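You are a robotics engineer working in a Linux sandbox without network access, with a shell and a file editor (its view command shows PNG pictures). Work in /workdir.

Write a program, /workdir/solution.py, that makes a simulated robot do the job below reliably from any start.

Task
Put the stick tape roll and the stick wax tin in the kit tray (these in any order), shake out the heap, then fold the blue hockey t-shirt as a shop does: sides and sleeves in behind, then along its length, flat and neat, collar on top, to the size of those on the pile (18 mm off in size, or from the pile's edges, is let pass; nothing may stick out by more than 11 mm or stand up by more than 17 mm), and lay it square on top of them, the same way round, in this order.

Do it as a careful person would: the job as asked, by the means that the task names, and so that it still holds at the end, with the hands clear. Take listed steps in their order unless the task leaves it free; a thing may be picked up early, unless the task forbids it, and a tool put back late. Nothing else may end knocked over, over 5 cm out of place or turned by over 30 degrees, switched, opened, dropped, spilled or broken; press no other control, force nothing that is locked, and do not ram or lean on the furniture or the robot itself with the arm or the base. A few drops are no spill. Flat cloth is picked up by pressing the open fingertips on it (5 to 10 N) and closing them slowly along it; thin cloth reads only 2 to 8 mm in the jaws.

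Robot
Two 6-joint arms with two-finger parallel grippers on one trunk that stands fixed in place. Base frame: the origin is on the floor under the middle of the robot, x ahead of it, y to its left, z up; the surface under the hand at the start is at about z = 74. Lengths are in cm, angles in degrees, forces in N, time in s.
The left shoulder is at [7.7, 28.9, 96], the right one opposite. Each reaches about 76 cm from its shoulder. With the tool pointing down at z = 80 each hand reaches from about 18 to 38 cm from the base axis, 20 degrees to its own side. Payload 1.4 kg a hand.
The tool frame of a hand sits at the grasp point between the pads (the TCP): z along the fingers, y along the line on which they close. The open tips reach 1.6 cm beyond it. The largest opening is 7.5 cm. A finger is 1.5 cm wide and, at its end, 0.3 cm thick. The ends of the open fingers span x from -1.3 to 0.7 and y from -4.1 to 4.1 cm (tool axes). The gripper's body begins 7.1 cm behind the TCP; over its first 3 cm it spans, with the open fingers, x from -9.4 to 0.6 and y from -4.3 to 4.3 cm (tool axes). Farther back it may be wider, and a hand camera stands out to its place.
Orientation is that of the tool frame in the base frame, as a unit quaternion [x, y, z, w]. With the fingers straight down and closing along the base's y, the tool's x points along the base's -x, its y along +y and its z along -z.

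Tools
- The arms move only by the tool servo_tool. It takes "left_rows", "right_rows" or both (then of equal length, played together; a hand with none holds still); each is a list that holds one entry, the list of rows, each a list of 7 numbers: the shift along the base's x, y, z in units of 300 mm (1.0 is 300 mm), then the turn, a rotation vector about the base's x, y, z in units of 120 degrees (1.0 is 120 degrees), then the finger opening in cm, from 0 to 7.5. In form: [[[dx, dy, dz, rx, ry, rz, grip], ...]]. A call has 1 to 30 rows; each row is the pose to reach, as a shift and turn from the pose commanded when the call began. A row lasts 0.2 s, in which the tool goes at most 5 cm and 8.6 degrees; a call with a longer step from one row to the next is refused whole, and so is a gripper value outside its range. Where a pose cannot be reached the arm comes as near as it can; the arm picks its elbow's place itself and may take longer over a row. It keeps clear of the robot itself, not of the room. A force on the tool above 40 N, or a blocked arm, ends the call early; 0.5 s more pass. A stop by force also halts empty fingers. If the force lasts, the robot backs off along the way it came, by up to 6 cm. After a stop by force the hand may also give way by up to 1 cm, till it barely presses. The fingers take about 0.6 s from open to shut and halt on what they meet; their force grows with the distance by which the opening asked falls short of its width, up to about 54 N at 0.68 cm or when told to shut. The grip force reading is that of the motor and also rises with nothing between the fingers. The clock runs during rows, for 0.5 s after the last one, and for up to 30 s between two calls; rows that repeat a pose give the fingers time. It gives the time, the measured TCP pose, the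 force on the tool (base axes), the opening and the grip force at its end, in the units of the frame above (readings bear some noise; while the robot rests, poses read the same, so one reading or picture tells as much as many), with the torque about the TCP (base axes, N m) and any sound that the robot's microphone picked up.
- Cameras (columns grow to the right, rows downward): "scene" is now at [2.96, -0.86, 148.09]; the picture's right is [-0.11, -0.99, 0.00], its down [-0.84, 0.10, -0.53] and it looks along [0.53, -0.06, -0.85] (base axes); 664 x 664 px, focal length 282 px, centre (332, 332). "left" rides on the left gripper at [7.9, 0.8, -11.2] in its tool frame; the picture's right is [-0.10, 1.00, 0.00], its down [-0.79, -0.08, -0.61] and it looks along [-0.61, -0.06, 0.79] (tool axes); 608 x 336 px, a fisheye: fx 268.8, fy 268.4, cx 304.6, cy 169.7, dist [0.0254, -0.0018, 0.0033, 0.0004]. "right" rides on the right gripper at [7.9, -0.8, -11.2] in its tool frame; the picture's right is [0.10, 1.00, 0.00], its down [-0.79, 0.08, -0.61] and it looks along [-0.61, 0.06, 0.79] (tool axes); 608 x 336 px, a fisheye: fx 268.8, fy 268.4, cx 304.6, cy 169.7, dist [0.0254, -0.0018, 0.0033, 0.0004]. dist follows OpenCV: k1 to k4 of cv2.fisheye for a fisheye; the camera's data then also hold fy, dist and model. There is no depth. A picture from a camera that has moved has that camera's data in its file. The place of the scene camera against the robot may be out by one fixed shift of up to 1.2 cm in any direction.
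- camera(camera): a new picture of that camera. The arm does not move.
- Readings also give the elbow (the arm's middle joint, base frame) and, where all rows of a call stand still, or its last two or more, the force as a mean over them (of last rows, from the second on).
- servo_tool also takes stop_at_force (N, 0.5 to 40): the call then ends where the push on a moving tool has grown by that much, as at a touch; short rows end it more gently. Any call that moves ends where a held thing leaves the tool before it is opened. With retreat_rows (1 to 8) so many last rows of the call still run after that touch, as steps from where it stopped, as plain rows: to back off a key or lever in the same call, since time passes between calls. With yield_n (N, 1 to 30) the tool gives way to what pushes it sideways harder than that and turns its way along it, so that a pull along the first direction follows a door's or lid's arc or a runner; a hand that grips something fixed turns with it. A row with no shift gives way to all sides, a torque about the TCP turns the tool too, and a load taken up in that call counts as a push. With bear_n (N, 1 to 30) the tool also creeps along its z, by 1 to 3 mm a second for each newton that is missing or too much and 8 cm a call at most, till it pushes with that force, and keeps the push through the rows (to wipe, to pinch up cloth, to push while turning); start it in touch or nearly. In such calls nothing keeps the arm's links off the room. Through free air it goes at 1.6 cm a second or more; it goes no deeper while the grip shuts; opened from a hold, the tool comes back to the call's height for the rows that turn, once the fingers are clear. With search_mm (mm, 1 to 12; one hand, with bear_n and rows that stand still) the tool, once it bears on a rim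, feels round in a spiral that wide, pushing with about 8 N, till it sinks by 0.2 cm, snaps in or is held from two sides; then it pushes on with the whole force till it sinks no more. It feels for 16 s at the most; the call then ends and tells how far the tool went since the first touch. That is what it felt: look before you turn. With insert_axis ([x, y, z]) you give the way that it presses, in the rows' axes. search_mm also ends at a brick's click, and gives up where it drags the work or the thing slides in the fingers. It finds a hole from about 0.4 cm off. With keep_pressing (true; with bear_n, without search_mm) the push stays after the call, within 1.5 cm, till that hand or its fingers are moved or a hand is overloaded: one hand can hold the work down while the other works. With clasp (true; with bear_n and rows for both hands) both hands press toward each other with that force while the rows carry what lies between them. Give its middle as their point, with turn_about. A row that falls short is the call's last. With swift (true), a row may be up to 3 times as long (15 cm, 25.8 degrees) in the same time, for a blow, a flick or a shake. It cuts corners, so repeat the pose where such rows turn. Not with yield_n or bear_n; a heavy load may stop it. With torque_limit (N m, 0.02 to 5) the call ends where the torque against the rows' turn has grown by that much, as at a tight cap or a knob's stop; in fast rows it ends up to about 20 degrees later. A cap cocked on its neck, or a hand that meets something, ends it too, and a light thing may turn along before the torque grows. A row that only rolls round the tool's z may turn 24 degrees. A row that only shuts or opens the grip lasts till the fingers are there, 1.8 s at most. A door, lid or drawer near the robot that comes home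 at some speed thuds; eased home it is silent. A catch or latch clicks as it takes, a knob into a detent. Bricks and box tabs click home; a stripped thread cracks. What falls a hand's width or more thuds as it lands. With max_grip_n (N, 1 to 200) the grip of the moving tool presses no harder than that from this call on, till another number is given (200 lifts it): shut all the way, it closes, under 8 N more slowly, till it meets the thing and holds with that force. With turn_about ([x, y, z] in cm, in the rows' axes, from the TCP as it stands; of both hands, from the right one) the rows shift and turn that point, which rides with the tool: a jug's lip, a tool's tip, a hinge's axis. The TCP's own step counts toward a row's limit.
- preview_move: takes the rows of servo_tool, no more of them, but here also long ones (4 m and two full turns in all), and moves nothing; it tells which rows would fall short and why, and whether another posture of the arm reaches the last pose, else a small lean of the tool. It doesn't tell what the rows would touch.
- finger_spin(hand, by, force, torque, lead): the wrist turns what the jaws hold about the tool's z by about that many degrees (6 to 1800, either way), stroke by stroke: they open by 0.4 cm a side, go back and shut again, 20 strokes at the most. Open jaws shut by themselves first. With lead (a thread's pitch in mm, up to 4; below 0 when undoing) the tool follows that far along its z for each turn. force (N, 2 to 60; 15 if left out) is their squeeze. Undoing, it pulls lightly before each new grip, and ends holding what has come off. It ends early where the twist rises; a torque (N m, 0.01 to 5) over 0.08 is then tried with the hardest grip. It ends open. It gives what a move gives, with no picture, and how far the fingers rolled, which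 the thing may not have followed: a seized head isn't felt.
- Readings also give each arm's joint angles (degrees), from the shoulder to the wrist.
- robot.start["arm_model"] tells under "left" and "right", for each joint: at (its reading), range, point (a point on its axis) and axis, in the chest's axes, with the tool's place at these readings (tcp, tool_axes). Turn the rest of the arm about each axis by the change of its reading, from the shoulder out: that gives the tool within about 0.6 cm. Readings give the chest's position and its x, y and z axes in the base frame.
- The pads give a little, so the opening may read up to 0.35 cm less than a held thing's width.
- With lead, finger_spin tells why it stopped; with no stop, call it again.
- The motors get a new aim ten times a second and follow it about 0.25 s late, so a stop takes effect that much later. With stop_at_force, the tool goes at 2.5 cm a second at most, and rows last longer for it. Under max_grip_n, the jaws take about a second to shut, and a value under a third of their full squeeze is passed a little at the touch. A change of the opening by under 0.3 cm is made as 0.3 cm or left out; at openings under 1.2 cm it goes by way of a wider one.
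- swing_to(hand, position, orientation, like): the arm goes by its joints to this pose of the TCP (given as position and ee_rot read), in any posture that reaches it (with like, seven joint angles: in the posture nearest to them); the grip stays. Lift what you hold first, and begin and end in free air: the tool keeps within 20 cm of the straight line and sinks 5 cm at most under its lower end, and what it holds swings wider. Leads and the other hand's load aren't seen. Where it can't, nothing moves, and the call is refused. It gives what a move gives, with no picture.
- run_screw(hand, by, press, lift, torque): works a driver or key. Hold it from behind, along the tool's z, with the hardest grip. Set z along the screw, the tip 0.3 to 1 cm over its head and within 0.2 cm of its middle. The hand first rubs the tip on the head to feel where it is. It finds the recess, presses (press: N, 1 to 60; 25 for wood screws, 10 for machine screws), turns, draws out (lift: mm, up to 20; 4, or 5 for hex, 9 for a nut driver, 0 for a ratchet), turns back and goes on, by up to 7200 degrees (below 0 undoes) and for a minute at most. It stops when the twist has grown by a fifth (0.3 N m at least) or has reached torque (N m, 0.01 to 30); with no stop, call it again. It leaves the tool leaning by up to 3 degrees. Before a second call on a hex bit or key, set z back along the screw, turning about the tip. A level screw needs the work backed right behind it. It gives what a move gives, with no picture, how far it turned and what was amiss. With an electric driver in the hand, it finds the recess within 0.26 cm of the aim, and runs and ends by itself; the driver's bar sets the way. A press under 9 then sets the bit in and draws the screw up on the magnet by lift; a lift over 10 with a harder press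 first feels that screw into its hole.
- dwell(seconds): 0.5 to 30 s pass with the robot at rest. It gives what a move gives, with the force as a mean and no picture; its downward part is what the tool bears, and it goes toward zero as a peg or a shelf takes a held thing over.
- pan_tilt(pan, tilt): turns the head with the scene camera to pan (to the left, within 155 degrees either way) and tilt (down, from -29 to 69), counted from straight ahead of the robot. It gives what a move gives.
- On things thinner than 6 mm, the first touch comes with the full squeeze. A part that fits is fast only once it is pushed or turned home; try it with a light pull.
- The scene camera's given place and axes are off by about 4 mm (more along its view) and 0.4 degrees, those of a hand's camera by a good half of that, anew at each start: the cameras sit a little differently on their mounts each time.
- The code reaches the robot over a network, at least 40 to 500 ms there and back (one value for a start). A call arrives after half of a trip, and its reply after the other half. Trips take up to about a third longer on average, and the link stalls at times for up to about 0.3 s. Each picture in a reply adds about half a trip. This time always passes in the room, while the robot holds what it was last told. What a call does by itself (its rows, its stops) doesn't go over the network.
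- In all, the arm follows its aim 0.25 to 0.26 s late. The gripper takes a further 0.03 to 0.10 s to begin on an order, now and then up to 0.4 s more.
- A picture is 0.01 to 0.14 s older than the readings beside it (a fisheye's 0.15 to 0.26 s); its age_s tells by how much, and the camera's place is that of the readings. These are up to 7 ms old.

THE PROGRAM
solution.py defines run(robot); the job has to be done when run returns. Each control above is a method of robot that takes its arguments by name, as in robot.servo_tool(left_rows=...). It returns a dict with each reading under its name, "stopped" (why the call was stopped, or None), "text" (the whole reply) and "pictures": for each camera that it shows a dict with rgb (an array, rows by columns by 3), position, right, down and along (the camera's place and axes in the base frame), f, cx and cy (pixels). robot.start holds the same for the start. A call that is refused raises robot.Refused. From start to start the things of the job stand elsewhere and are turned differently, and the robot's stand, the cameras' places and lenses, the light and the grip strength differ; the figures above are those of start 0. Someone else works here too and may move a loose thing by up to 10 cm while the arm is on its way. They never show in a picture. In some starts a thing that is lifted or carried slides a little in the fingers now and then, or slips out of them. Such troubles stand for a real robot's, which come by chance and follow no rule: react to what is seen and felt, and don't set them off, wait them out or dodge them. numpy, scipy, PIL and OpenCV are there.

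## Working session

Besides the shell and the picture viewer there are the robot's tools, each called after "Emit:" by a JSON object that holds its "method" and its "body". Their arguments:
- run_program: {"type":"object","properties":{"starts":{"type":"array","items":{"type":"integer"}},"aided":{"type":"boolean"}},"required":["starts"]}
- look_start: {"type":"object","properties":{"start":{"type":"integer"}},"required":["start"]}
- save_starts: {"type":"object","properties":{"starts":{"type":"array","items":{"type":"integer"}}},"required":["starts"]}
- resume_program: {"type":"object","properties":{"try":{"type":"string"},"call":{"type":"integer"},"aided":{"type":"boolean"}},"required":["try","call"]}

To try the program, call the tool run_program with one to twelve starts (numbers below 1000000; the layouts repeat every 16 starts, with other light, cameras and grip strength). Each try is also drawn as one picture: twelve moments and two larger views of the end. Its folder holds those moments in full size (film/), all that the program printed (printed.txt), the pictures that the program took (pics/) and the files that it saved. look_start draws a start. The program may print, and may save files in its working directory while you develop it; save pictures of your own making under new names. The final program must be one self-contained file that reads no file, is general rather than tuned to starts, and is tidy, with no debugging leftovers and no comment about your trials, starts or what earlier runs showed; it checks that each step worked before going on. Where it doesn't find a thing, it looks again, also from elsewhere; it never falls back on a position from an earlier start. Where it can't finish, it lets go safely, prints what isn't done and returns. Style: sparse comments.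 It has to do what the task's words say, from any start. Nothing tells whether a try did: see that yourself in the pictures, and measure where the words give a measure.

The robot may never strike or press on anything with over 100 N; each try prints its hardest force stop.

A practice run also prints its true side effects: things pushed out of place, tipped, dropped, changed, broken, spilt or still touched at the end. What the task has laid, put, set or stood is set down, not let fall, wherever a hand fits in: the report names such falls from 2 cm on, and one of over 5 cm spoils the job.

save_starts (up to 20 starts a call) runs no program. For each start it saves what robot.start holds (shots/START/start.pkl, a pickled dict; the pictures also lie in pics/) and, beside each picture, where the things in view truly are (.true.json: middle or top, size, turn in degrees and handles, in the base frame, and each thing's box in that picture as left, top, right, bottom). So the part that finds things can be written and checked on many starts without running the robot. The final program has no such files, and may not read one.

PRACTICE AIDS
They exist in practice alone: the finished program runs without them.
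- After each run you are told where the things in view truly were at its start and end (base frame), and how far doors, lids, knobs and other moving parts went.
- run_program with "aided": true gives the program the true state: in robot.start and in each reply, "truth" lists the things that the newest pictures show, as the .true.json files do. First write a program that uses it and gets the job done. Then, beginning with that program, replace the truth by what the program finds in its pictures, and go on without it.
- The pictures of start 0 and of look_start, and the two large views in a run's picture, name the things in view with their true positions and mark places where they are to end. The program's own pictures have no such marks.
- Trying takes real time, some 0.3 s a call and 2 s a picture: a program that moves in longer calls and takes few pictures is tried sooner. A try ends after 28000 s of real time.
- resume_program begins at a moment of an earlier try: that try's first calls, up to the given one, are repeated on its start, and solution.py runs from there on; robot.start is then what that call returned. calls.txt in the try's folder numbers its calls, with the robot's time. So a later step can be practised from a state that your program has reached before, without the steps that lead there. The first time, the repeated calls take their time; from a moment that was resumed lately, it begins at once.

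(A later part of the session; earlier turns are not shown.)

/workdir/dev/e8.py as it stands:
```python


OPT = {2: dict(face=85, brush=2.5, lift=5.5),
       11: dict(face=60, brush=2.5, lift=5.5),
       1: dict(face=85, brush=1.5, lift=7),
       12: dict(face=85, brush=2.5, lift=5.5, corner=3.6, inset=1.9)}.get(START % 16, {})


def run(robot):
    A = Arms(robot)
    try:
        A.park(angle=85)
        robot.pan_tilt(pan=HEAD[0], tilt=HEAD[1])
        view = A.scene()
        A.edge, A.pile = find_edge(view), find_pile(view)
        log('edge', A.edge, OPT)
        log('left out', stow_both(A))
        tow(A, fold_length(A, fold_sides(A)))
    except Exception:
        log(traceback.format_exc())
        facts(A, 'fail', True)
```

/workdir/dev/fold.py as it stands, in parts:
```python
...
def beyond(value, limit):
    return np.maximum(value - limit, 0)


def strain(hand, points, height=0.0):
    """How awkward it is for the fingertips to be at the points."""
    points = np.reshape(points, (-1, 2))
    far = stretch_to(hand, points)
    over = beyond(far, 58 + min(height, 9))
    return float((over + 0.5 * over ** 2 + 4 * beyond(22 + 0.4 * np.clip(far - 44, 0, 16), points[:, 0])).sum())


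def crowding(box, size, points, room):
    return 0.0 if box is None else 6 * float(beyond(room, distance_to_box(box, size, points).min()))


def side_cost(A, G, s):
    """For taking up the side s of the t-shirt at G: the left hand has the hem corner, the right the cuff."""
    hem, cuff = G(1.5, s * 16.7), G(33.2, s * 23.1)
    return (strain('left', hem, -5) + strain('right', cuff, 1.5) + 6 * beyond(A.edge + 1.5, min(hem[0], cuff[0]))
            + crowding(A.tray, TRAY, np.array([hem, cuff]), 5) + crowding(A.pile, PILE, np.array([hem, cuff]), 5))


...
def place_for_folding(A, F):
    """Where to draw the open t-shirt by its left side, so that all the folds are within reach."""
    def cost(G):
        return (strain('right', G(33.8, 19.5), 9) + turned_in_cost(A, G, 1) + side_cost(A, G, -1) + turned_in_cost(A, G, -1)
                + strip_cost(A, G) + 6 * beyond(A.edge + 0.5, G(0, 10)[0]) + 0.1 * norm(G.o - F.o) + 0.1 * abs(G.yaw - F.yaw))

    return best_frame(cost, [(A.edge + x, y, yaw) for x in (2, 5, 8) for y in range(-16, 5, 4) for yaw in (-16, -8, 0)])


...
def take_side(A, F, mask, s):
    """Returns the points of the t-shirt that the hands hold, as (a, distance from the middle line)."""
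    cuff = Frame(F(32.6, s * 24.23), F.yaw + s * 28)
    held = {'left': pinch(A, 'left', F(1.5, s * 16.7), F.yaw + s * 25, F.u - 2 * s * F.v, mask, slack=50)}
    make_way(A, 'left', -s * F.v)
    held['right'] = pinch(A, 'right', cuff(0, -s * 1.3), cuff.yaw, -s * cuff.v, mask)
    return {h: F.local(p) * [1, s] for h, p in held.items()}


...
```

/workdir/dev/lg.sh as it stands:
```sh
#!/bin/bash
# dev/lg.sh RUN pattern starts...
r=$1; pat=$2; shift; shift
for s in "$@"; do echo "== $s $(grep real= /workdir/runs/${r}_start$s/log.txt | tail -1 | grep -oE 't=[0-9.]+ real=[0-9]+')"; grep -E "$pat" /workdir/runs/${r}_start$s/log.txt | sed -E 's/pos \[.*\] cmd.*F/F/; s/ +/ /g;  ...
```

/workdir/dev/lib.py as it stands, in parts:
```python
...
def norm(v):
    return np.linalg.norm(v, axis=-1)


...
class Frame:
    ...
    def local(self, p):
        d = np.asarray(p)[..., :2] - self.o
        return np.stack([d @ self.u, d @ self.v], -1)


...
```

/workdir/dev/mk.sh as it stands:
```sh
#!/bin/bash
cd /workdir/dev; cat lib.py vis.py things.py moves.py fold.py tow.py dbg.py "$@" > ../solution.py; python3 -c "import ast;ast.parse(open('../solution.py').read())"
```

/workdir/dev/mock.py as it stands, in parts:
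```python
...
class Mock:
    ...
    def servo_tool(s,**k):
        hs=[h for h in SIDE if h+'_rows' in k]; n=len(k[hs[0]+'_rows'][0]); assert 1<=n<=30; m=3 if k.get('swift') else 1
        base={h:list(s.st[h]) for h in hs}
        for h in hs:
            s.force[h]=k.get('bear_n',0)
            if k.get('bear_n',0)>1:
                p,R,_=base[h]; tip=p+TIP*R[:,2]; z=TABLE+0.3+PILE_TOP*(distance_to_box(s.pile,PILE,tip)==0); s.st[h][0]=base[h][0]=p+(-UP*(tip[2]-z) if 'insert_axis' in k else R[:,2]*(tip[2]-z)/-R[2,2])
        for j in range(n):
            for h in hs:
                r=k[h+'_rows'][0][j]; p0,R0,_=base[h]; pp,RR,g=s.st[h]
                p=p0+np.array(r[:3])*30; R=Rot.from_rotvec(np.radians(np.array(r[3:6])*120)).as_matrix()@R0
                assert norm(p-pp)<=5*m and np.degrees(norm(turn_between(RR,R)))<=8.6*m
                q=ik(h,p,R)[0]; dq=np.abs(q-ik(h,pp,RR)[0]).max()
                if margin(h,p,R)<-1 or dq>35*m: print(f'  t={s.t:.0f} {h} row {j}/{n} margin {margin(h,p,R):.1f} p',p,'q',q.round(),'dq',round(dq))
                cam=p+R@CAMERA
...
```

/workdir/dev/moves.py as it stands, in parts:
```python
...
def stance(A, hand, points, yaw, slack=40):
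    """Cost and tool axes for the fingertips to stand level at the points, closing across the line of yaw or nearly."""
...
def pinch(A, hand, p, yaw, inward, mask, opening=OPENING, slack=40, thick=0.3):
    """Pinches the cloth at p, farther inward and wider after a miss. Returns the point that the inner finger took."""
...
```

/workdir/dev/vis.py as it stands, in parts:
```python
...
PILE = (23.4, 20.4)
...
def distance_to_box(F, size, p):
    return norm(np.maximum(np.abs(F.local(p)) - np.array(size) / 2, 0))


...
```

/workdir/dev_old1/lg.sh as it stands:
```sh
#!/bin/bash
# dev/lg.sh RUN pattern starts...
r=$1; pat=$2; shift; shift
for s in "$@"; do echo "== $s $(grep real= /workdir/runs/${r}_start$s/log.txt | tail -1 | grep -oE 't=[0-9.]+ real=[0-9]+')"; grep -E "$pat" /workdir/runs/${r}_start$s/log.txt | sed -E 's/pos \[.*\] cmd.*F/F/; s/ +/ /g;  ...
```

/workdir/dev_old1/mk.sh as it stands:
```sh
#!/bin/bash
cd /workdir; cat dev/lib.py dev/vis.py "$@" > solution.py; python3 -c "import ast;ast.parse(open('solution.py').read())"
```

```bash
cd /workdir; python3 - <<'E'
f='dev/fold.py'; s=open(f).read()
s=s.replace("""    held = {'left': pinch(A, 'left', F(1.5, s * 16.7), F.yaw + s * 25, F.u - 2 * s * F.v, mask, slack=50)}
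""","""    seam = [p for p in F(np.arange(1.5, 10), np.full(9, s * 16.7)) if p[0] > A.edge + 0.5]
    corner = next((p for p in seam if stance(A, 'left', p - 0.5, F.yaw + s * 25, 50)[1] is not None), F(10, s * 16.7))
    held = {'left': pinch(A, 'left', corner, F.yaw + s * 25, F.u - 2 * s * F.v, mask, slack=50)}
""")
s=s.replace("""    hem, cuff = G(1.5, s * 16.7), G(33.2, s * 23.1)
""","""    hem, cuff = G(1.5 - spare, s * 16.7), G(33.2, s * 23.1)
""").replace("def side_cost(A, G, s):","def side_cost(A, G, s, spare=0.0):").replace("side_cost(A, G, -1) +","side_cost(A, G, -1, 2.0) +")
s=s.replace("strain('right', G(33.8, 19.5), 9)","strain('right', G(33.8, 17.5), 9)")
open(f,'w').write(s)
E
dev/mk.sh e8.py; (python3 dev/mock.py 1 2 3 4 7 > /tmp/m1.txt 2>&1 &) ; python3 dev/mock.py 9 11 12 15 > /tmp/m2.txt 2>&1; sleep 20; cat /tmp/m1.txt /tmp/m2.txt | cut -c1-170 | head -70; W=170 dev/lg.sh mock '!|Error|Trouble|room|place|pull|HEM|FIT 1|drawn' 1 2 3 4 7 9 11 12 15
```

```text
start 1 time 135 real 12
start 2 time 137 real 13
start 3 time 147 real 15
start 4 time 148 real 15
start 7 time 151 real 15
start 9 time 150 real 13
start 11 time 136 real 14
start 12 time 149 real 15
start 15 time 140 real 15
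== 1 t=126.4 real=12
room [0. 0.] 0.0 0.0
place [30.5 -4.8] -17.0 26.99 (24, np.float64(11.02))
 PTS drawn t=26 hR(26.1,-23.5,74.2) hL(36.0,9.5,78.0) sL(70.6,6.5,76.0) sR(60.0,-42.2,74.2) nk(76.5,-19.4,74.2) top 81.0
FIT 1 [30.7 -6.6] -16.5 0.30
pull 24
pull 0
HEM draw 23 [27.2 -9.2] [ 26. -11.2] -8.17 span 9.37 
== 2 t=128.8 real=13
room [ 0. -3.] 2.86 1.2
place [25.2 -3.2] 2.0 11.7 (14, np.float64(2.1))
 PTS drawn t=26 hR(24.7,-21.9,74.2) hL(25.4,11.2,76.1) sL(59.3,19.4,76.1) sR(59.9,-30.3,74.2) nk(70.5,-4.5,74.2) top 81.0
FIT 1 [22.8 -3.4] 0.0 0.75
pull 14
pull 0
HEM draw 16 [23.1 -2. ] [22.5 -1.6] 0.46 span 9.51 
== 3 t=138.6 real=15
room [-1.1 -5. ] 9.33 2.18
place [26.2 -4. ] -4.0 16.28 (16, np.float64(3.43))
 PTS drawn t=38 hR(26.5,-25.6,74.2) hL(29.9,10.3,78.0) sL(62.4,13.4,75.5) sR(63.8,-36.1,74.2) nk(74.6,-10.1,74.2) top 81.0
FIT 1 [26. -6.1] -3.25 0.32
pull 16
pull 0
HEM draw 18 [25.8 -5.3] [25. -4.1] -3.93 span 9.35 
== 4 t=139.4 real=15
room [-2.2 -5.9] 17.7 2.53
place [25.5 -3.2] 0.0 12.69 (14, np.float64(2.17))
 PTS drawn t=38 hR(23.8,-22.0,74.2) hL(27.3,12.1,78.0) sL(59.2,17.6,75.5) sR(60.9,-32.1,74.2) nk(71.2,-5.9,74.2) top 81.0
FIT 1 [24. -4.1] -2.0 0.43
pull 12
pull 0
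HEM draw 17 [26.7 -4.8] [26.1 -4.3] -2.21 span 9.55 
== 7 t=140.8 real=15
room [-2.3 -8.9] 42.53 6.07
place [25.8 -3.2] 2.0 12.57 (14, np.float64(2.1))
 PTS drawn t=39 hR(25.8,-21.7,74.2) hL(27.2,12.3,78.0) sL(59.5,19.7,76.1) sR(61.5,-30.0,74.2) nk(71.5,-3.9,74.2) top 81.0
FIT 1 [23.8 -3.8] 0.5 0.73
pull 12
pull 0
HEM draw 18 [27.5 -5.4] [27.3 -6.2] 2.49 span 9.62 
== 9 t=140.0 real=13
room [-2.5 -6.9] 23.98 3.35
place [25.2 -3.2] 3.0 12.38 (14, np.float64(2.1))
 PTS drawn t=38 hR(24.1,-21.8,74.2) hL(26.3,12.4,78.0) sL(57.7,19.4,76.6) sR(61.4,-30.2,74.2) nk(70.7,-3.7,74.2) top 81.0
FIT 1 [23.6 -3.9] 0.0 0.47
pull 12
pull 0
HEM draw 18 [27.5 -5. ] [27.2 -4.3] -0.23 span 9.61 
== 11 t=127.8 real=13
room [-0.1 -3. ] 2.49 1.2
place [26. -4.] -2.0 14.1 (16, np.float64(2.4))
 PTS drawn t=26 hR(25.1,-22.8,74.2) hL(28.6,12.4,76.3) sL(61.1,16.8,76.1) sR(61.8,-32.8,74.2) nk(73.0,-6.9,74.2) top 81.0
FIT 1 [25.3 -5.4] -2.5 0.30
pull 16
pull 0
HEM draw 19 [26.6 -5.1] [25.2 -7.6] -0.47 span 8.7 
== 12 t=140.0 real=15
room [-2.2 -5.9] 31.55 2.53
place [24.8 -4. ] 6.0 27.15 (14, np.float64(2.1))
 PTS drawn t=38 hR(24.9,-22.2,74.2) hL(25.3,11.9,78.0) sL(56.8,20.9,75.5) sR(62.2,-28.7,74.2) nk(70.4,-1.8,74.2) top 81.0
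FIT 1 [22.7 -5. ] 3.5 0.50
pull 12
pull 0
HEM draw 17 [25.8 -5.3] [26.1 -5.7] 3.61 span 9.69 
== 15 t=131.2 real=15
room [0. 0.] 6.57 6.57
place [27.5 -6.2] -13.0 26.57 (22, np.float64(4.17))
 PTS drawn t=26 hR(21.4,-25.1,74.2) hL(32.6,8.7,76.2) sL(64.7,6.3,75.5) sR(54.8,-42.5,74.2) nk(70.6,-19.5,74.2) top 81.0
FIT 1 [25.4 -6.7] -14.5 0.51
pull 20
pull 0
HEM draw 21 [25.2 -3.9] [25.3 -1.4] -15.54 span 9.7 
```

```bash
cd /workdir; python3 - <<'E'
f='dev/vis.py'; s=open(f).read()
s=s.replace("""    return norm(np.maximum(np.abs(F.local(p)) - np.array(size) / 2, 0))
""","""    d = np.abs(F.local(p)) - np.array(size) / 2
    return norm(np.maximum(d, 0)) + np.minimum(d.max(-1), 0)
""")
open(f,'w').write(s)
f='dev/fold.py'; s=open(f).read()
s=s.replace("""    return 0.0 if box is None else 6 * float(beyond(room, distance_to_box(box, size, points).min()))
""","""    short = 0.0 if box is None else float(beyond(room, distance_to_box(box, size, points).min()))
    return 3 * short + 1.5 * short ** 2
""")
s=s.replace("for yaw in (-16, -8, 0)]","for yaw in (-24, -16, -8, 0)]")
open(f,'w').write(s)
f='dev/mock.py'; s=open(f).read()
s=s.replace("(distance_to_box(s.pile,PILE,tip)==0)","(distance_to_box(s.pile,PILE,tip)<=0)")
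open(f,'w').write(s)
E
dev/mk.sh e8.py; (python3 dev/mock.py 1 2 3 4 7 > /tmp/m1.txt 2>&1 &) ; python3 dev/mock.py 9 11 12 15 > /tmp/m2.txt 2>&1; sleep 20; cat /tmp/m1.txt /tmp/m2.txt | cut -c1-170 | head -70; W=170 dev/lg.sh mock '!|Error|Trouble|place|FIT 1' 1 2 3 4 7 9 11 12 15
```

```text
start 1 time 136 real 14
start 2 time 137 real 15
start 3 time 147 real 16
start 4 time 148 real 16
start 7 time 151 real 16
start 9 time 150 real 15
start 11 time 133 real 15
start 12 time 151 real 16
start 15 time 136 real 15
== 1 t=127.2 real=14
place [33.5 -3.2] -29.0 24.66 (28, np.float64(9.73))
FIT 1 [34.1 -6. ] -26.75 0.33
== 2 t=128.8 real=15
place [25.2 -3.2] 2.0 11.7 (14, np.float64(2.1))
FIT 1 [22.8 -3.4] 0.0 0.75
== 3 t=138.6 real=16
place [26.2 -4. ] -4.0 16.28 (16, np.float64(3.43))
FIT 1 [26. -6.1] -3.25 0.32
== 4 t=139.4 real=15
place [25.5 -3.2] 0.0 12.69 (14, np.float64(2.17))
FIT 1 [24. -4.1] -2.0 0.43
== 7 t=140.8 real=16
place [25.8 -3.2] 2.0 12.57 (14, np.float64(2.1))
FIT 1 [23.8 -3.8] 0.5 0.73
== 9 t=140.0 real=15
place [25.2 -3.2] 3.0 12.38 (14, np.float64(2.1))
FIT 1 [23.6 -3.9] 0.0 0.47
== 11 t=125.6 real=15
place [26. -3.2] -3.0 13.69 (16, np.float64(2.4))
FIT 1 [25.5 -4.9] -3.5 0.29
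== 12 t=141.8 real=16
place [31.8 -4.8] -25.0 26.21 (28, np.float64(11.04))
FIT 1 [31.5 -6.8] -24.0 0.84
== 15 t=128.0 real=15
place [27.5 -5.8] -14.0 25.78 (22, np.float64(4.12))
FIT 1 [25.6 -6.4] -15.0 0.45
```

Emit:
{"method": "run_program", "body": {"starts": [2,11,1,12], "aided": true}}

```text
start 2: the program ran to its end; ended at 234 s after 161 calls; force stops 0; side effects: none; picture: runs/014_start2/film.png
truly, at the start (base frame, cm): stick tape roll middle [30.1, 26.8, 75.2], turned -71.0 degrees; tray top [46.3, 19.0, 74.4], turned -109.0 degrees; stick wax tin middle [28.3, 17.9, 75.2], turned 87.0 degrees; blue hockey t-shirt middle [48.8, -18.3, 74.2], its own corners (two of the hem, then the upper outer ends) [[22.8, -36.6, 74.2], [22.8, -0.1, 74.2], [61.4, 9.1, 74.3], [61.5, -45.7, 74.3]], the middle of its top edge [71.2, -18.3, 74.2], 100% lying open; kit tray middle [46.3, 19.0, 75.7], turned -109.0 degrees
truly, at the end (base frame, cm): stick tape roll middle [48.8, 18.9, 75.6], turned -86.0 degrees; tray top [46.3, 19.0, 74.4], turned -109.0 degrees; stick wax tin middle [42.2, 20.3, 75.6], turned 101.0 degrees; blue hockey t-shirt middle [41.0, -65.1, 79.0], its own corners (two of the hem, then the upper outer ends) [[48.6, -59.0, 79.0], [51.7, -67.7, 79.4], [45.8, -65.7, 78.6], [40.0, -56.6, 78.8]], the middle of its top edge [53.6, -61.9, 78.3], 32% lying open; folded red t-shirt middle [44.4, -66.2, 77.1], turned -73.0 degrees; folded grey t-shirt middle [44.3, -65.3, 75.0], turned -75.0 degrees

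start 11: the program ran to its end; ended at 134 s after 100 calls; force stops 0; side effects: none; picture: runs/014_start11/film.png
truly, at the start (base frame, cm): stick tape roll middle [37.1, 20.5, 75.2], turned 50.0 degrees; tray top [56.3, 17.5, 74.4], turned -108.0 degrees; stick wax tin middle [30.3, 7.7, 75.2], turned 60.0 degrees; blue hockey t-shirt middle [51.1, -21.8, 74.2], its own corners (two of the hem, then the upper outer ends) [[24.6, -39.3, 74.2], [25.7, -2.8, 74.3], [64.6, 5.2, 74.3], [62.9, -49.7, 74.3]], the middle of its top edge [73.5, -22.5, 74.2], 100% lying open
truly, at the end (base frame, cm): stick tape roll middle [58.8, 16.6, 75.6], turned 54.0 degrees; tray top [56.3, 17.5, 74.4], turned -108.0 degrees; stick wax tin middle [52.8, 19.3, 75.6], turned 91.0 degrees; blue hockey t-shirt middle [51.0, -8.6, 74.5], its own corners (two of the hem, then the upper outer ends) [[24.3, -21.5, 74.2], [27.9, 1.9, 74.9], [63.3, -3.0, 76.5], [62.4, -33.2, 74.2]], the middle of its top edge [72.8, -6.1, 74.2], 76% lying open; folded red t-shirt middle [40.8, -61.0, 77.1], turned -90.0 degrees; folded grey t-shirt middle [40.5, -60.8, 75.0], turned -93.0 degrees

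start 1: the program ran to its end; ended at 249 s after 150 calls; force stops 0; side effects: none; picture: runs/014_start1/film.png
truly, at the start (base frame, cm): stick tape roll middle [41.0, 16.4, 75.2], turned -103.0 degrees; tray top [61.0, 10.6, 74.4], turned -61.0 degrees; stick wax tin middle [39.8, 4.1, 75.2], turned -100.0 degrees; blue hockey t-shirt middle [52.4, -29.2, 74.2], its own corners (two of the hem, then the upper outer ends) [[26.3, -47.3, 74.2], [26.5, -10.8, 74.3], [65.2, -1.9, 74.3], [64.9, -56.7, 74.3]], the middle of its top edge [74.8, -29.4, 74.2], 100% lying open
truly, at the end (base frame, cm): stick tape roll middle [63.8, 12.5, 75.6], turned -98.0 degrees; tray top [61.3, 10.9, 74.4], turned -61.0 degrees; stick wax tin middle [56.9, 8.6, 75.6], turned -86.0 degrees; blue hockey t-shirt middle [43.5, -72.9, 79.4], its own corners (two of the hem, then the upper outer ends) [[49.7, -66.6, 79.8], [54.3, -74.2, 79.6], [45.3, -74.6, 78.8], [44.0, -60.8, 78.1]], the middle of its top edge [56.3, -69.1, 78.3], 31% lying open; folded red t-shirt middle [45.4, -72.9, 77.1], turned -63.0 degrees; folded grey t-shirt middle [45.1, -72.6, 75.0], turned -66.0 degrees

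start 12: the program ran to its end; ended at 257 s after 160 calls; force stops 0; side effects: none; picture: runs/014_start12/film.png
truly, at the start (base frame, cm): stick tape roll middle [33.7, 25.4, 75.2], turned -117.0 degrees; tray top [48.9, 12.5, 74.4], turned -86.0 degrees; stick wax tin middle [34.7, 11.7, 75.2], turned -77.0 degrees; blue hockey t-shirt middle [52.2, -17.6, 74.2], its own corners (two of the hem, then the upper outer ends) [[25.5, -34.7, 74.2], [27.0, 1.7, 74.3], [66.0, 9.3, 74.3], [63.8, -45.5, 74.3]], the middle of its top edge [74.6, -18.5, 74.2], 100% lying open; kit tray middle [48.9, 12.5, 75.7], turned -86.0 degrees
truly, at the end (base frame, cm): stick tape roll middle [51.8, 12.9, 75.6], turned -127.0 degrees; tray top [48.9, 12.5, 74.4], turned -86.0 degrees; stick wax tin middle [44.5, 12.1, 75.6], turned -68.0 degrees; blue hockey t-shirt middle [45.4, -61.4, 79.2], its own corners (two of the hem, then the upper outer ends) [[52.3, -57.1, 79.1], [52.9, -62.5, 79.5], [53.6, -66.8, 79.2], [49.6, -51.7, 79.1]], the middle of its top edge [56.8, -54.6, 78.3], 33% lying open; folded red t-shirt middle [48.1, -62.4, 77.1], turned -66.0 degrees; folded grey t-shirt middle [47.8, -61.9, 75.0], turned -68.0 degrees
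```

```bash
cd /workdir; W=190 dev/lg.sh 014 '!|Error|Trouble|room|place|FIT|flap|first|STRIP|pull|HEM|sights|PACKET|TOW|TRIM|END|PTS|outline|closed|slid|wanted|^ \[' 2 11
```

```text
== 2 t=222.3 real=1481
 PTS shirt t=50 hR(22.8,-36.6,74.2) hL(22.8,-0.1,74.2) sL(61.4,9.1,74.3) sR(61.5,-45.7,74.3) nk(71.2,-18.3,74.2) top 74.7
FIT 0 [ 22.6 -17.7] 0.0 0.23
room [ 0. -3.] 2.83 1.2
place [25.2 -3.2] 1.0 11.91 (14, np.float64(2.1))
 outline left at [24.1 -1. ] was [ 0.9 -1.3] now [ 0.7 -2. ] misfit 0.03 pitch 0.0 yaw 25.0
closed t=65.3 real=249 left tip [25.1 -3.6 74.6] cmd [25.1 -3.6 74.6] F [0.0, 2.5, 8.6] w 0.17 gf 53.1 
 outline right at [55.8 5.4] was [0. 0.] now [0.3 1.1] misfit 0.17 pitch 33.0 yaw 28.0
closed t=81.5 real=491 right tip [56.4 6.7 75.1] cmd [56.3 6.6 75.1] F [-1.9, -0.7, 7.0] w 0.25 gf 53.0 
 PTS drawn t=84 hR(23.1,-22.3,74.2) hL(26.7,11.5,76.1) sL(61.3,19.4,76.6) sR(61.3,-33.3,74.2) nk(71.7,-6.1,74.2) top 80.0
 PTS held t=86 hR(23.2,-22.1,74.2) hL(27.5,4.6,76.0) sL(65.5,0.6,75.8) sR(61.3,-33.2,74.2) nk(71.7,-6.0,74.2) top 78.5
 flap left held 2.05 15.52 flap 4.3 wide 0.02 hem 3.95
 flap right held 33.82 21.93 flap 7.6 wide 2.43 hem 3.95
 flap left held 2.05 15.52 flap 3.8 wide 0.52 hem 2.6
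 flap right held 33.82 21.93 flap 10.3 wide -0.27 hem 2.6
 PTS shirt t=94 hR(23.2,-22.1,74.2) hL(26.0,4.8,75.5) sL(62.9,-9.1,75.3) sR(61.3,-33.2,74.2) nk(71.7,-6.0,74.2) top 77.3
FIT 1 [23.7 -3. ] -3.5 0.32
 first [10.8 11.3 11.6 11.2 11.1 10.9 10.8 10.2 10.5 10.5 10.5 10.5 10.8 10.8 10.6 10.2] {'left': np.float64(8.5), 'right': np.float64(10.24)}
 outline left at [ 25.2 -19.8] was [ 0.8 -1.7] now [ 0.5 -3.5] misfit 0.07 pitch 18.0 yaw -38.5
 ! None [('left hand ', "row 1 (row 1: the arm would meet the robot's body; short by 1.6 cm and 0.0 degrees)")]
 ! None [('left hand ', "row 1 (row 1: the arm would meet the robot's body; short by 0.0 cm and 0.0 degrees)")]
 ! None [('left hand ', "row 1 (row 1: the arm would meet the robot's body; short by 0.0 cm and 0.0 degrees)")]
 ! None [('left hand ', "row 1 (row 1: the arm would meet the robot's body; short by 0.0 cm and 0.0 degrees)")]
 ! None [('left hand ', "row 1 (row 1: the arm would meet the robot's body; short by 0.0 cm and 0.0 degrees)")]
closed t=106.7 real=629 left tip [ 25.4 -22.1 76.8] cmd [ 25.4 -22.1 76.8] F [-1.3, 4.2, 0.7] w 0.0 gf 40.8 
 outline left at [ 25.5 -19.3] was [ 0.3 -3.4] now [ 0.2 -4.2] misfit 0.11 pitch 24.0 yaw -78.5
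closed t=119.2 real=719 left tip [ 26.1 -24. 75.8] cmd [ 26. -24. 75.8] F [1.0, -2.1, 9.7] w 0.15 gf 53.2 
 outline right at [ 55.5 -28.1] was [-0. 0.4] now [-0.5 -0.8] misfit 0.13 pitch 12.0 yaw -31.5
closed t=130.4 real=842 right tip [ 55.3 -28.9 74.3] cmd [ 55.3 -28.9 74.3] F [-0.5, 0.6, 9.0] w 0.25 gf 53.1 
 PTS held t=135 hR(29.8,-8.8,76.2) hL(24.9,3.4,75.5) sL(61.8,-10.0,74.8) sR(63.2,-9.5,77.1) nk(70.8,-7.1,74.2) top 77.7
 flap left held 4.31 15.75 flap 5.4 wide 0.35 hem 5.4
 flap right held 33.82 21.93 flap 9.7 wide 0.48 hem 5.4
 flap left held 4.31 15.75 flap 6.0 wide -0.25 hem 4.8
 flap right held 33.82 21.93 flap 9.9 wide 0.28 hem 4.8
 PTS strip t=143 hR(25.0,-8.9,78.0) hL(24.8,3.8,75.5) sL(61.5,-9.9,74.9) sR(62.7,-2.3,76.3) nk(70.7,-7.1,74.2) top 78.0
STRIP [22.8 -2.4] -5.25 47.28 
 [[-10. -9.8 -10.3 -10.2 -10.3 -10.1 -10.2 -10.2 -10.1]
 [ 10.2 10.3 10. 9.9 9.9 10. 10.2 10.4 10.3]] [[20.1 20.1 20.4 20.1 20.1 20.1 20.3 20.6 20.4]]
pull 12
slid t=152.3 real=972 right tip [23.1 -2.8 74.5] cmd [23.2 -2.8 74.5] F [2.8, 0.8, 5.5] w 6.97 gf 0.5 
 wanted [24.2 -2.7]
 PTS strip t=157 hR(13.0,-7.5,70.5) hL(14.7,3.3,69.5) sL(48.9,-9.6,74.9) sR(50.2,-1.9,76.2) nk(58.1,-6.8,74.2) top 77.2
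STRIP [22. -3.2] -4.78 35.54 
 [[-10. -10.2 -10.2 -10.1 -10.1 -10.3 -10.3 -10.3 -10.2]
 [ 10.6 10.2 9.9 10. 10. 10. 10.3 10.3 10.4]] [[20.6 20.4 20.1 20.1 20.1 20.3 20.6 20.6 20.6]]
pull 0
 outline left at [55.9 2.5] was [ 0.5 -2.8] now [ 1.1 -1.5] misfit 0.15 pitch 29.0 yaw -36.78
closed t=167.1 real=1043 left tip [58. 0.1 75.1] cmd [58. 0.1 75.1] F [1.9, -0.7, 10.5] w 0.3 gf 37.9 
 outline right at [ 54.6 -14.6] was [-0.3 -0.2] now [ 2.4 -0.3] misfit 0.07 pitch 12.0 yaw 27.22
closed t=180.3 real=1152 right tip [ 56.9 -14.6 74.4] cmd [ 56.9 -14.6 74.4] F [0.9, 0.0, 7.1] w 0.35 gf 12.9 
 PTS ahead t=183 hR(24.0,-8.4,75.8) hL(24.1,1.1,76.0) sL(52.0,-10.3,89.8) sR(50.6,-3.0,90.5) nk(55.8,-6.5,98.2) top 98.7
HEM draw 15 [23.9 -3.3] [22.7 -3.7] -5.19 span 8.14 
 [[-10.2 -10.3 -10.4 -10.3 -10.4 -10.3 -10.4 -10.5 -10.6]
 [ 10.2 10.3 10.4 10.3 10.5 10.4 10.5 10.4 10.5]]
 PTS over t=186 hR(24.1,-8.4,75.8) hL(24.1,1.1,76.0) sL(28.3,-3.2,75.0) sR(31.2,-13.2,75.0) nk(30.8,-5.3,85.9) top 87.2
 sights left 6.25 2.6 [6.4 8.1]
 sights right 5.7 1.3 [ 5.8 -8.8]
 sights left 2.6 2.4 [2.3 8.6]
 sights right 2.75 3.0 [ 2.6 -7.5]
 PTS down t=188 hR(24.2,-8.0,74.8) hL(24.4,1.0,75.9) sL(28.5,-3.3,74.4) sR(31.2,-13.2,74.9) nk(27.6,-4.0,78.0) top 78.9
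 PTS packet t=197 hR(24.2,-8.3,74.9) hL(24.0,0.8,75.5) sL(28.5,-3.4,74.5) sR(31.2,-13.2,74.9) nk(20.1,-4.0,74.2) top 78.5
PACKET [44.2 -5.5] 174.32 (np.float64(24.57), 23.35) print 58.25 pile [ 43.5 -65.3] 16.11 
 [[-10.8 -11.3 -11.3 -11.6 -11.8 -11.6 -11.9 -11.8 -11.2]
 [ 10.6 10.8 11.3 11.8 12.3 12.5 11.7 11.5 10.7]]
 outline right at [43.7 4.4] was [ 1. -0.3] now [1.2 1.2] misfit 0.11 pitch 12.0 yaw 36.55
closed t=211.2 real=1369 right tip [45. 5.7 74.5] cmd [45.1 5.7 74.5] F [1.8, 1.9, 7.6] w 0.23 gf 52.6 
 PTS tow t=216 hR(52.9,-24.3,74.9) hL(61.5,-27.6,75.5) sL(55.9,-30.1,74.5) sR(45.7,-29.0,74.9) nk(58.4,-22.1,74.2) top 82.6
TOW 32 guess [16.8 27.3] 47.95 seen [18.8 29. ] 53.45 cover 0.85
 PTS tow t=219 hR(55.8,-45.5,74.9) hL(60.3,-53.5,75.7) sL(54.4,-52.1,76.1) sR(47.2,-45.2,74.9) nk(61.3,-47.3,74.2) top 84.1
TOW 15 guess [10.7 10.5] 15.49 seen [11.1 10.6] 18.11 cover 0.75
 PTS tow t=220 hR(53.0,-51.9,77.1) hL(56.6,-60.0,78.2) sL(50.6,-58.3,78.7) sR(44.7,-51.3,75.4) nk(55.8,-55.6,74.5) top 83.8
TOW 7 guess [5.5 4.8] 6.74 seen [5.4 6. ] 8.74 cover 0.77
 PTS tow t=222 hR(48.7,-59.0,79.0) hL(51.9,-67.5,79.4) sL(46.0,-65.8,78.6) sR(40.0,-56.6,78.9) nk(53.7,-61.8,78.3) top 83.2
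TOW 0 guess [-0. 0.] 0.0 seen [-1.1 0.9] 5.75 cover 0.88
TRIM [-0.6 0.4] seen [-1.1 0.9] 5.25 cover 0.86
TRIM [-0.5 0.3] seen [-1.4 1.2] 4.81 cover 0.84
 PTS end t=229 hR(48.6,-59.0,79.0) hL(51.7,-67.7,79.4) sL(45.8,-65.7,78.6) sR(40.0,-56.6,78.8) nk(53.6,-61.9,78.3) top 81.4
END [-1.2 1.9] 1.19 0.86
== 11 t=132.1 real=614
 PTS shirt t=58 hR(24.6,-39.3,74.2) hL(25.7,-2.8,74.3) sL(64.6,5.2,74.3) sR(62.9,-49.7,74.3) nk(73.5,-22.5,74.2) top 74.7
FIT 0 [ 25.3 -21.1] -2.0 0.24
room [-1.1 -3. ] 4.15 1.26
place [26.2 -4. ] -1.0 14.11 (16, np.float64(2.75))
 outline left at [27.4 -4.5] was [-0.6 0.8] now [-0.8 0.4] misfit 0.13 pitch 0.0 yaw 23.0
closed t=69.2 real=202 left tip [26.8 -4.5 74.4] cmd [26.7 -4.5 74.4] F [1.4, 0.1, 9.0] w 0.14 gf 55.9 
 outline right at [59.3 0.8] was [0. 0.] now [-1. -0.] misfit 0.1 pitch 37.0 yaw 26.0
closed t=81.8 real=388 right tip [59.5 1.5 74.3] cmd [59.5 1.5 74.3] F [-4.9, -4.0, 6.8] w 0.23 gf 56.0 
 PTS drawn t=85 hR(24.3,-22.2,74.2) hL(27.7,11.0,76.9) sL(61.5,12.6,76.3) sR(62.4,-33.4,74.3) nk(72.6,-6.2,74.2) top 81.3
 PTS held t=88 hR(24.4,-21.6,74.2) hL(28.3,3.5,75.8) sL(63.7,2.4,77.0) sR(62.4,-33.2,74.2) nk(72.8,-6.0,74.2) top 78.2
 flap left held 2.05 15.52 flap 4.9 wide -0.58 hem 3.0
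 flap right held 33.82 21.93 flap 7.5 wide 2.53 hem 3.0
 flap left held 2.05 15.52 flap 3.2 wide 1.12 hem 2.0
 flap right held 33.82 21.93 flap 10.0 wide 0.03 hem 2.0
 PTS shirt t=98 hR(24.3,-21.5,74.2) hL(27.9,1.9,74.9) sL(63.3,-3.0,76.5) sR(62.4,-33.2,74.2) nk(72.8,-6.1,74.2) top 77.3
FIT 1 [25.7 -3.2] -4.25 0.45
 first [ 9. 8.9 9.2 8.8 8.8 8.5 8.5 8.5 8.5 8.5 8.6 8.6 8.3 9.9 10.7 6.8] {'left': np.float64(10.39), 'right': np.float64(11.6)}
 outline left at [ 26.9 -20. ] was [-0.7 0.6] now [-0.5 0.2] misfit 0.09 pitch 18.0 yaw -29.25
 ! None [('left hand ', "row 1 (row 1: the arm would meet the robot's body; short by 1.1 cm and 0.0 degrees)")]
 ! None [('left hand ', "row 1 (row 1: the arm would meet the robot's body; short by 0.0 cm and 0.0 degrees)")]
 ! None [('left hand ', "row 1 (row 1: the arm would meet the robot's body; short by 0.0 cm and 0.0 degrees)")]
 ! None [('left hand ', "row 1 (row 1: the arm would meet the robot's body; short by 0.0 cm and 0.0 degrees)")]
 ! None [('left hand ', "row 1 (row 1: the arm would meet the robot's body; short by 0.0 cm and 0.0 degrees)")]
closed t=111.4 real=583 left tip [ 25.9 -19.2 77.1] cmd [ 25.9 -19.2 77.1] F [1.7, -2.0, 5.3] w 0.0 gf 42.9 
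 ! None [('left hand ', "row 1 (row 1: the arm would meet the robot's body; short by 0.5 cm and 1.0 degrees)")]
 outline left at [ 27.2 -19.5] was [-0.5 0.2] now [-1.3 0.9] misfit 0.1 pitch 18.0 yaw -29.25
 ! None [('left hand ', "row 1 (row 1: the arm would meet the robot's body; short by 0.7 cm and 1.0 degrees)")]
 ! None [('left hand ', "row 1 (row 1: the arm would meet the robot's body; short by 0.0 cm and 0.0 degrees)")]
 ! None [('left hand ', "row 1 (row 1: the arm would meet the robot's body; short by 0.0 cm and 0.0 degrees)")]
 ! None [('left hand ', "row 1 (row 1: the arm would meet the robot's body; short by 0.0 cm and 0.0 degrees)")]
 ! None [('left hand ', "row 1 (row 1: the arm would meet the robot's body; short by 0.0 cm and 0.0 degrees)")]
closed t=122.0 real=600 left tip [ 25.8 -19.3 77.3] cmd [ 25.8 -19.3 77.3] F [2.6, -5.7, 6.0] w 0.0 gf 43.3 
 ! None [('left hand ', "row 1 (row 1: the arm would meet the robot's body; short by 0.6 cm and 0.0 degrees)")]
 outline left at [ 27.5 -19. ] was [-1.1 0.8] now [-1.4 1. ] misfit 0.08 pitch 18.0 yaw -29.25
 ! None [('left hand ', "row 1 (row 1: the arm would meet the robot's body; short by 1.6 cm and 1.0 degrees)")]
 ! None [('left hand ', "row 1 (row 1: the arm would meet the robot's body; short by 0.0 cm and 0.0 degrees)")]
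 ! None [('left hand ', "row 1 (row 1: the arm would meet the robot's body; short by 0.0 cm and 0.0 degrees)")]
 ! None [('left hand ', "row 1 (row 1: the arm would meet the robot's body; short by 0.0 cm and 0.0 degrees)")]
 ! None [('left hand ', "row 1 (row 1: the arm would meet the robot's body; short by 0.0 cm and 0.0 degrees)")]
closed t=132.1 real=614 left tip [ 25.8 -19.4 77.4] cmd [ 25.8 -19.4 77.4] F [-0.4, 0.8, 3.4] w 0.0 gf 42.9 
 raise Trouble('the cloth does not come up in the fingers')
<run_path>.Trouble: the cloth does not come up in the fingers
 PTS fail t=133 hR(24.3,-21.5,74.2) hL(27.9,1.9,74.9) sL(63.3,-3.0,76.5) sR(62.4,-33.2,74.2) nk(72.8,-6.1,74.2) top 77.3
```

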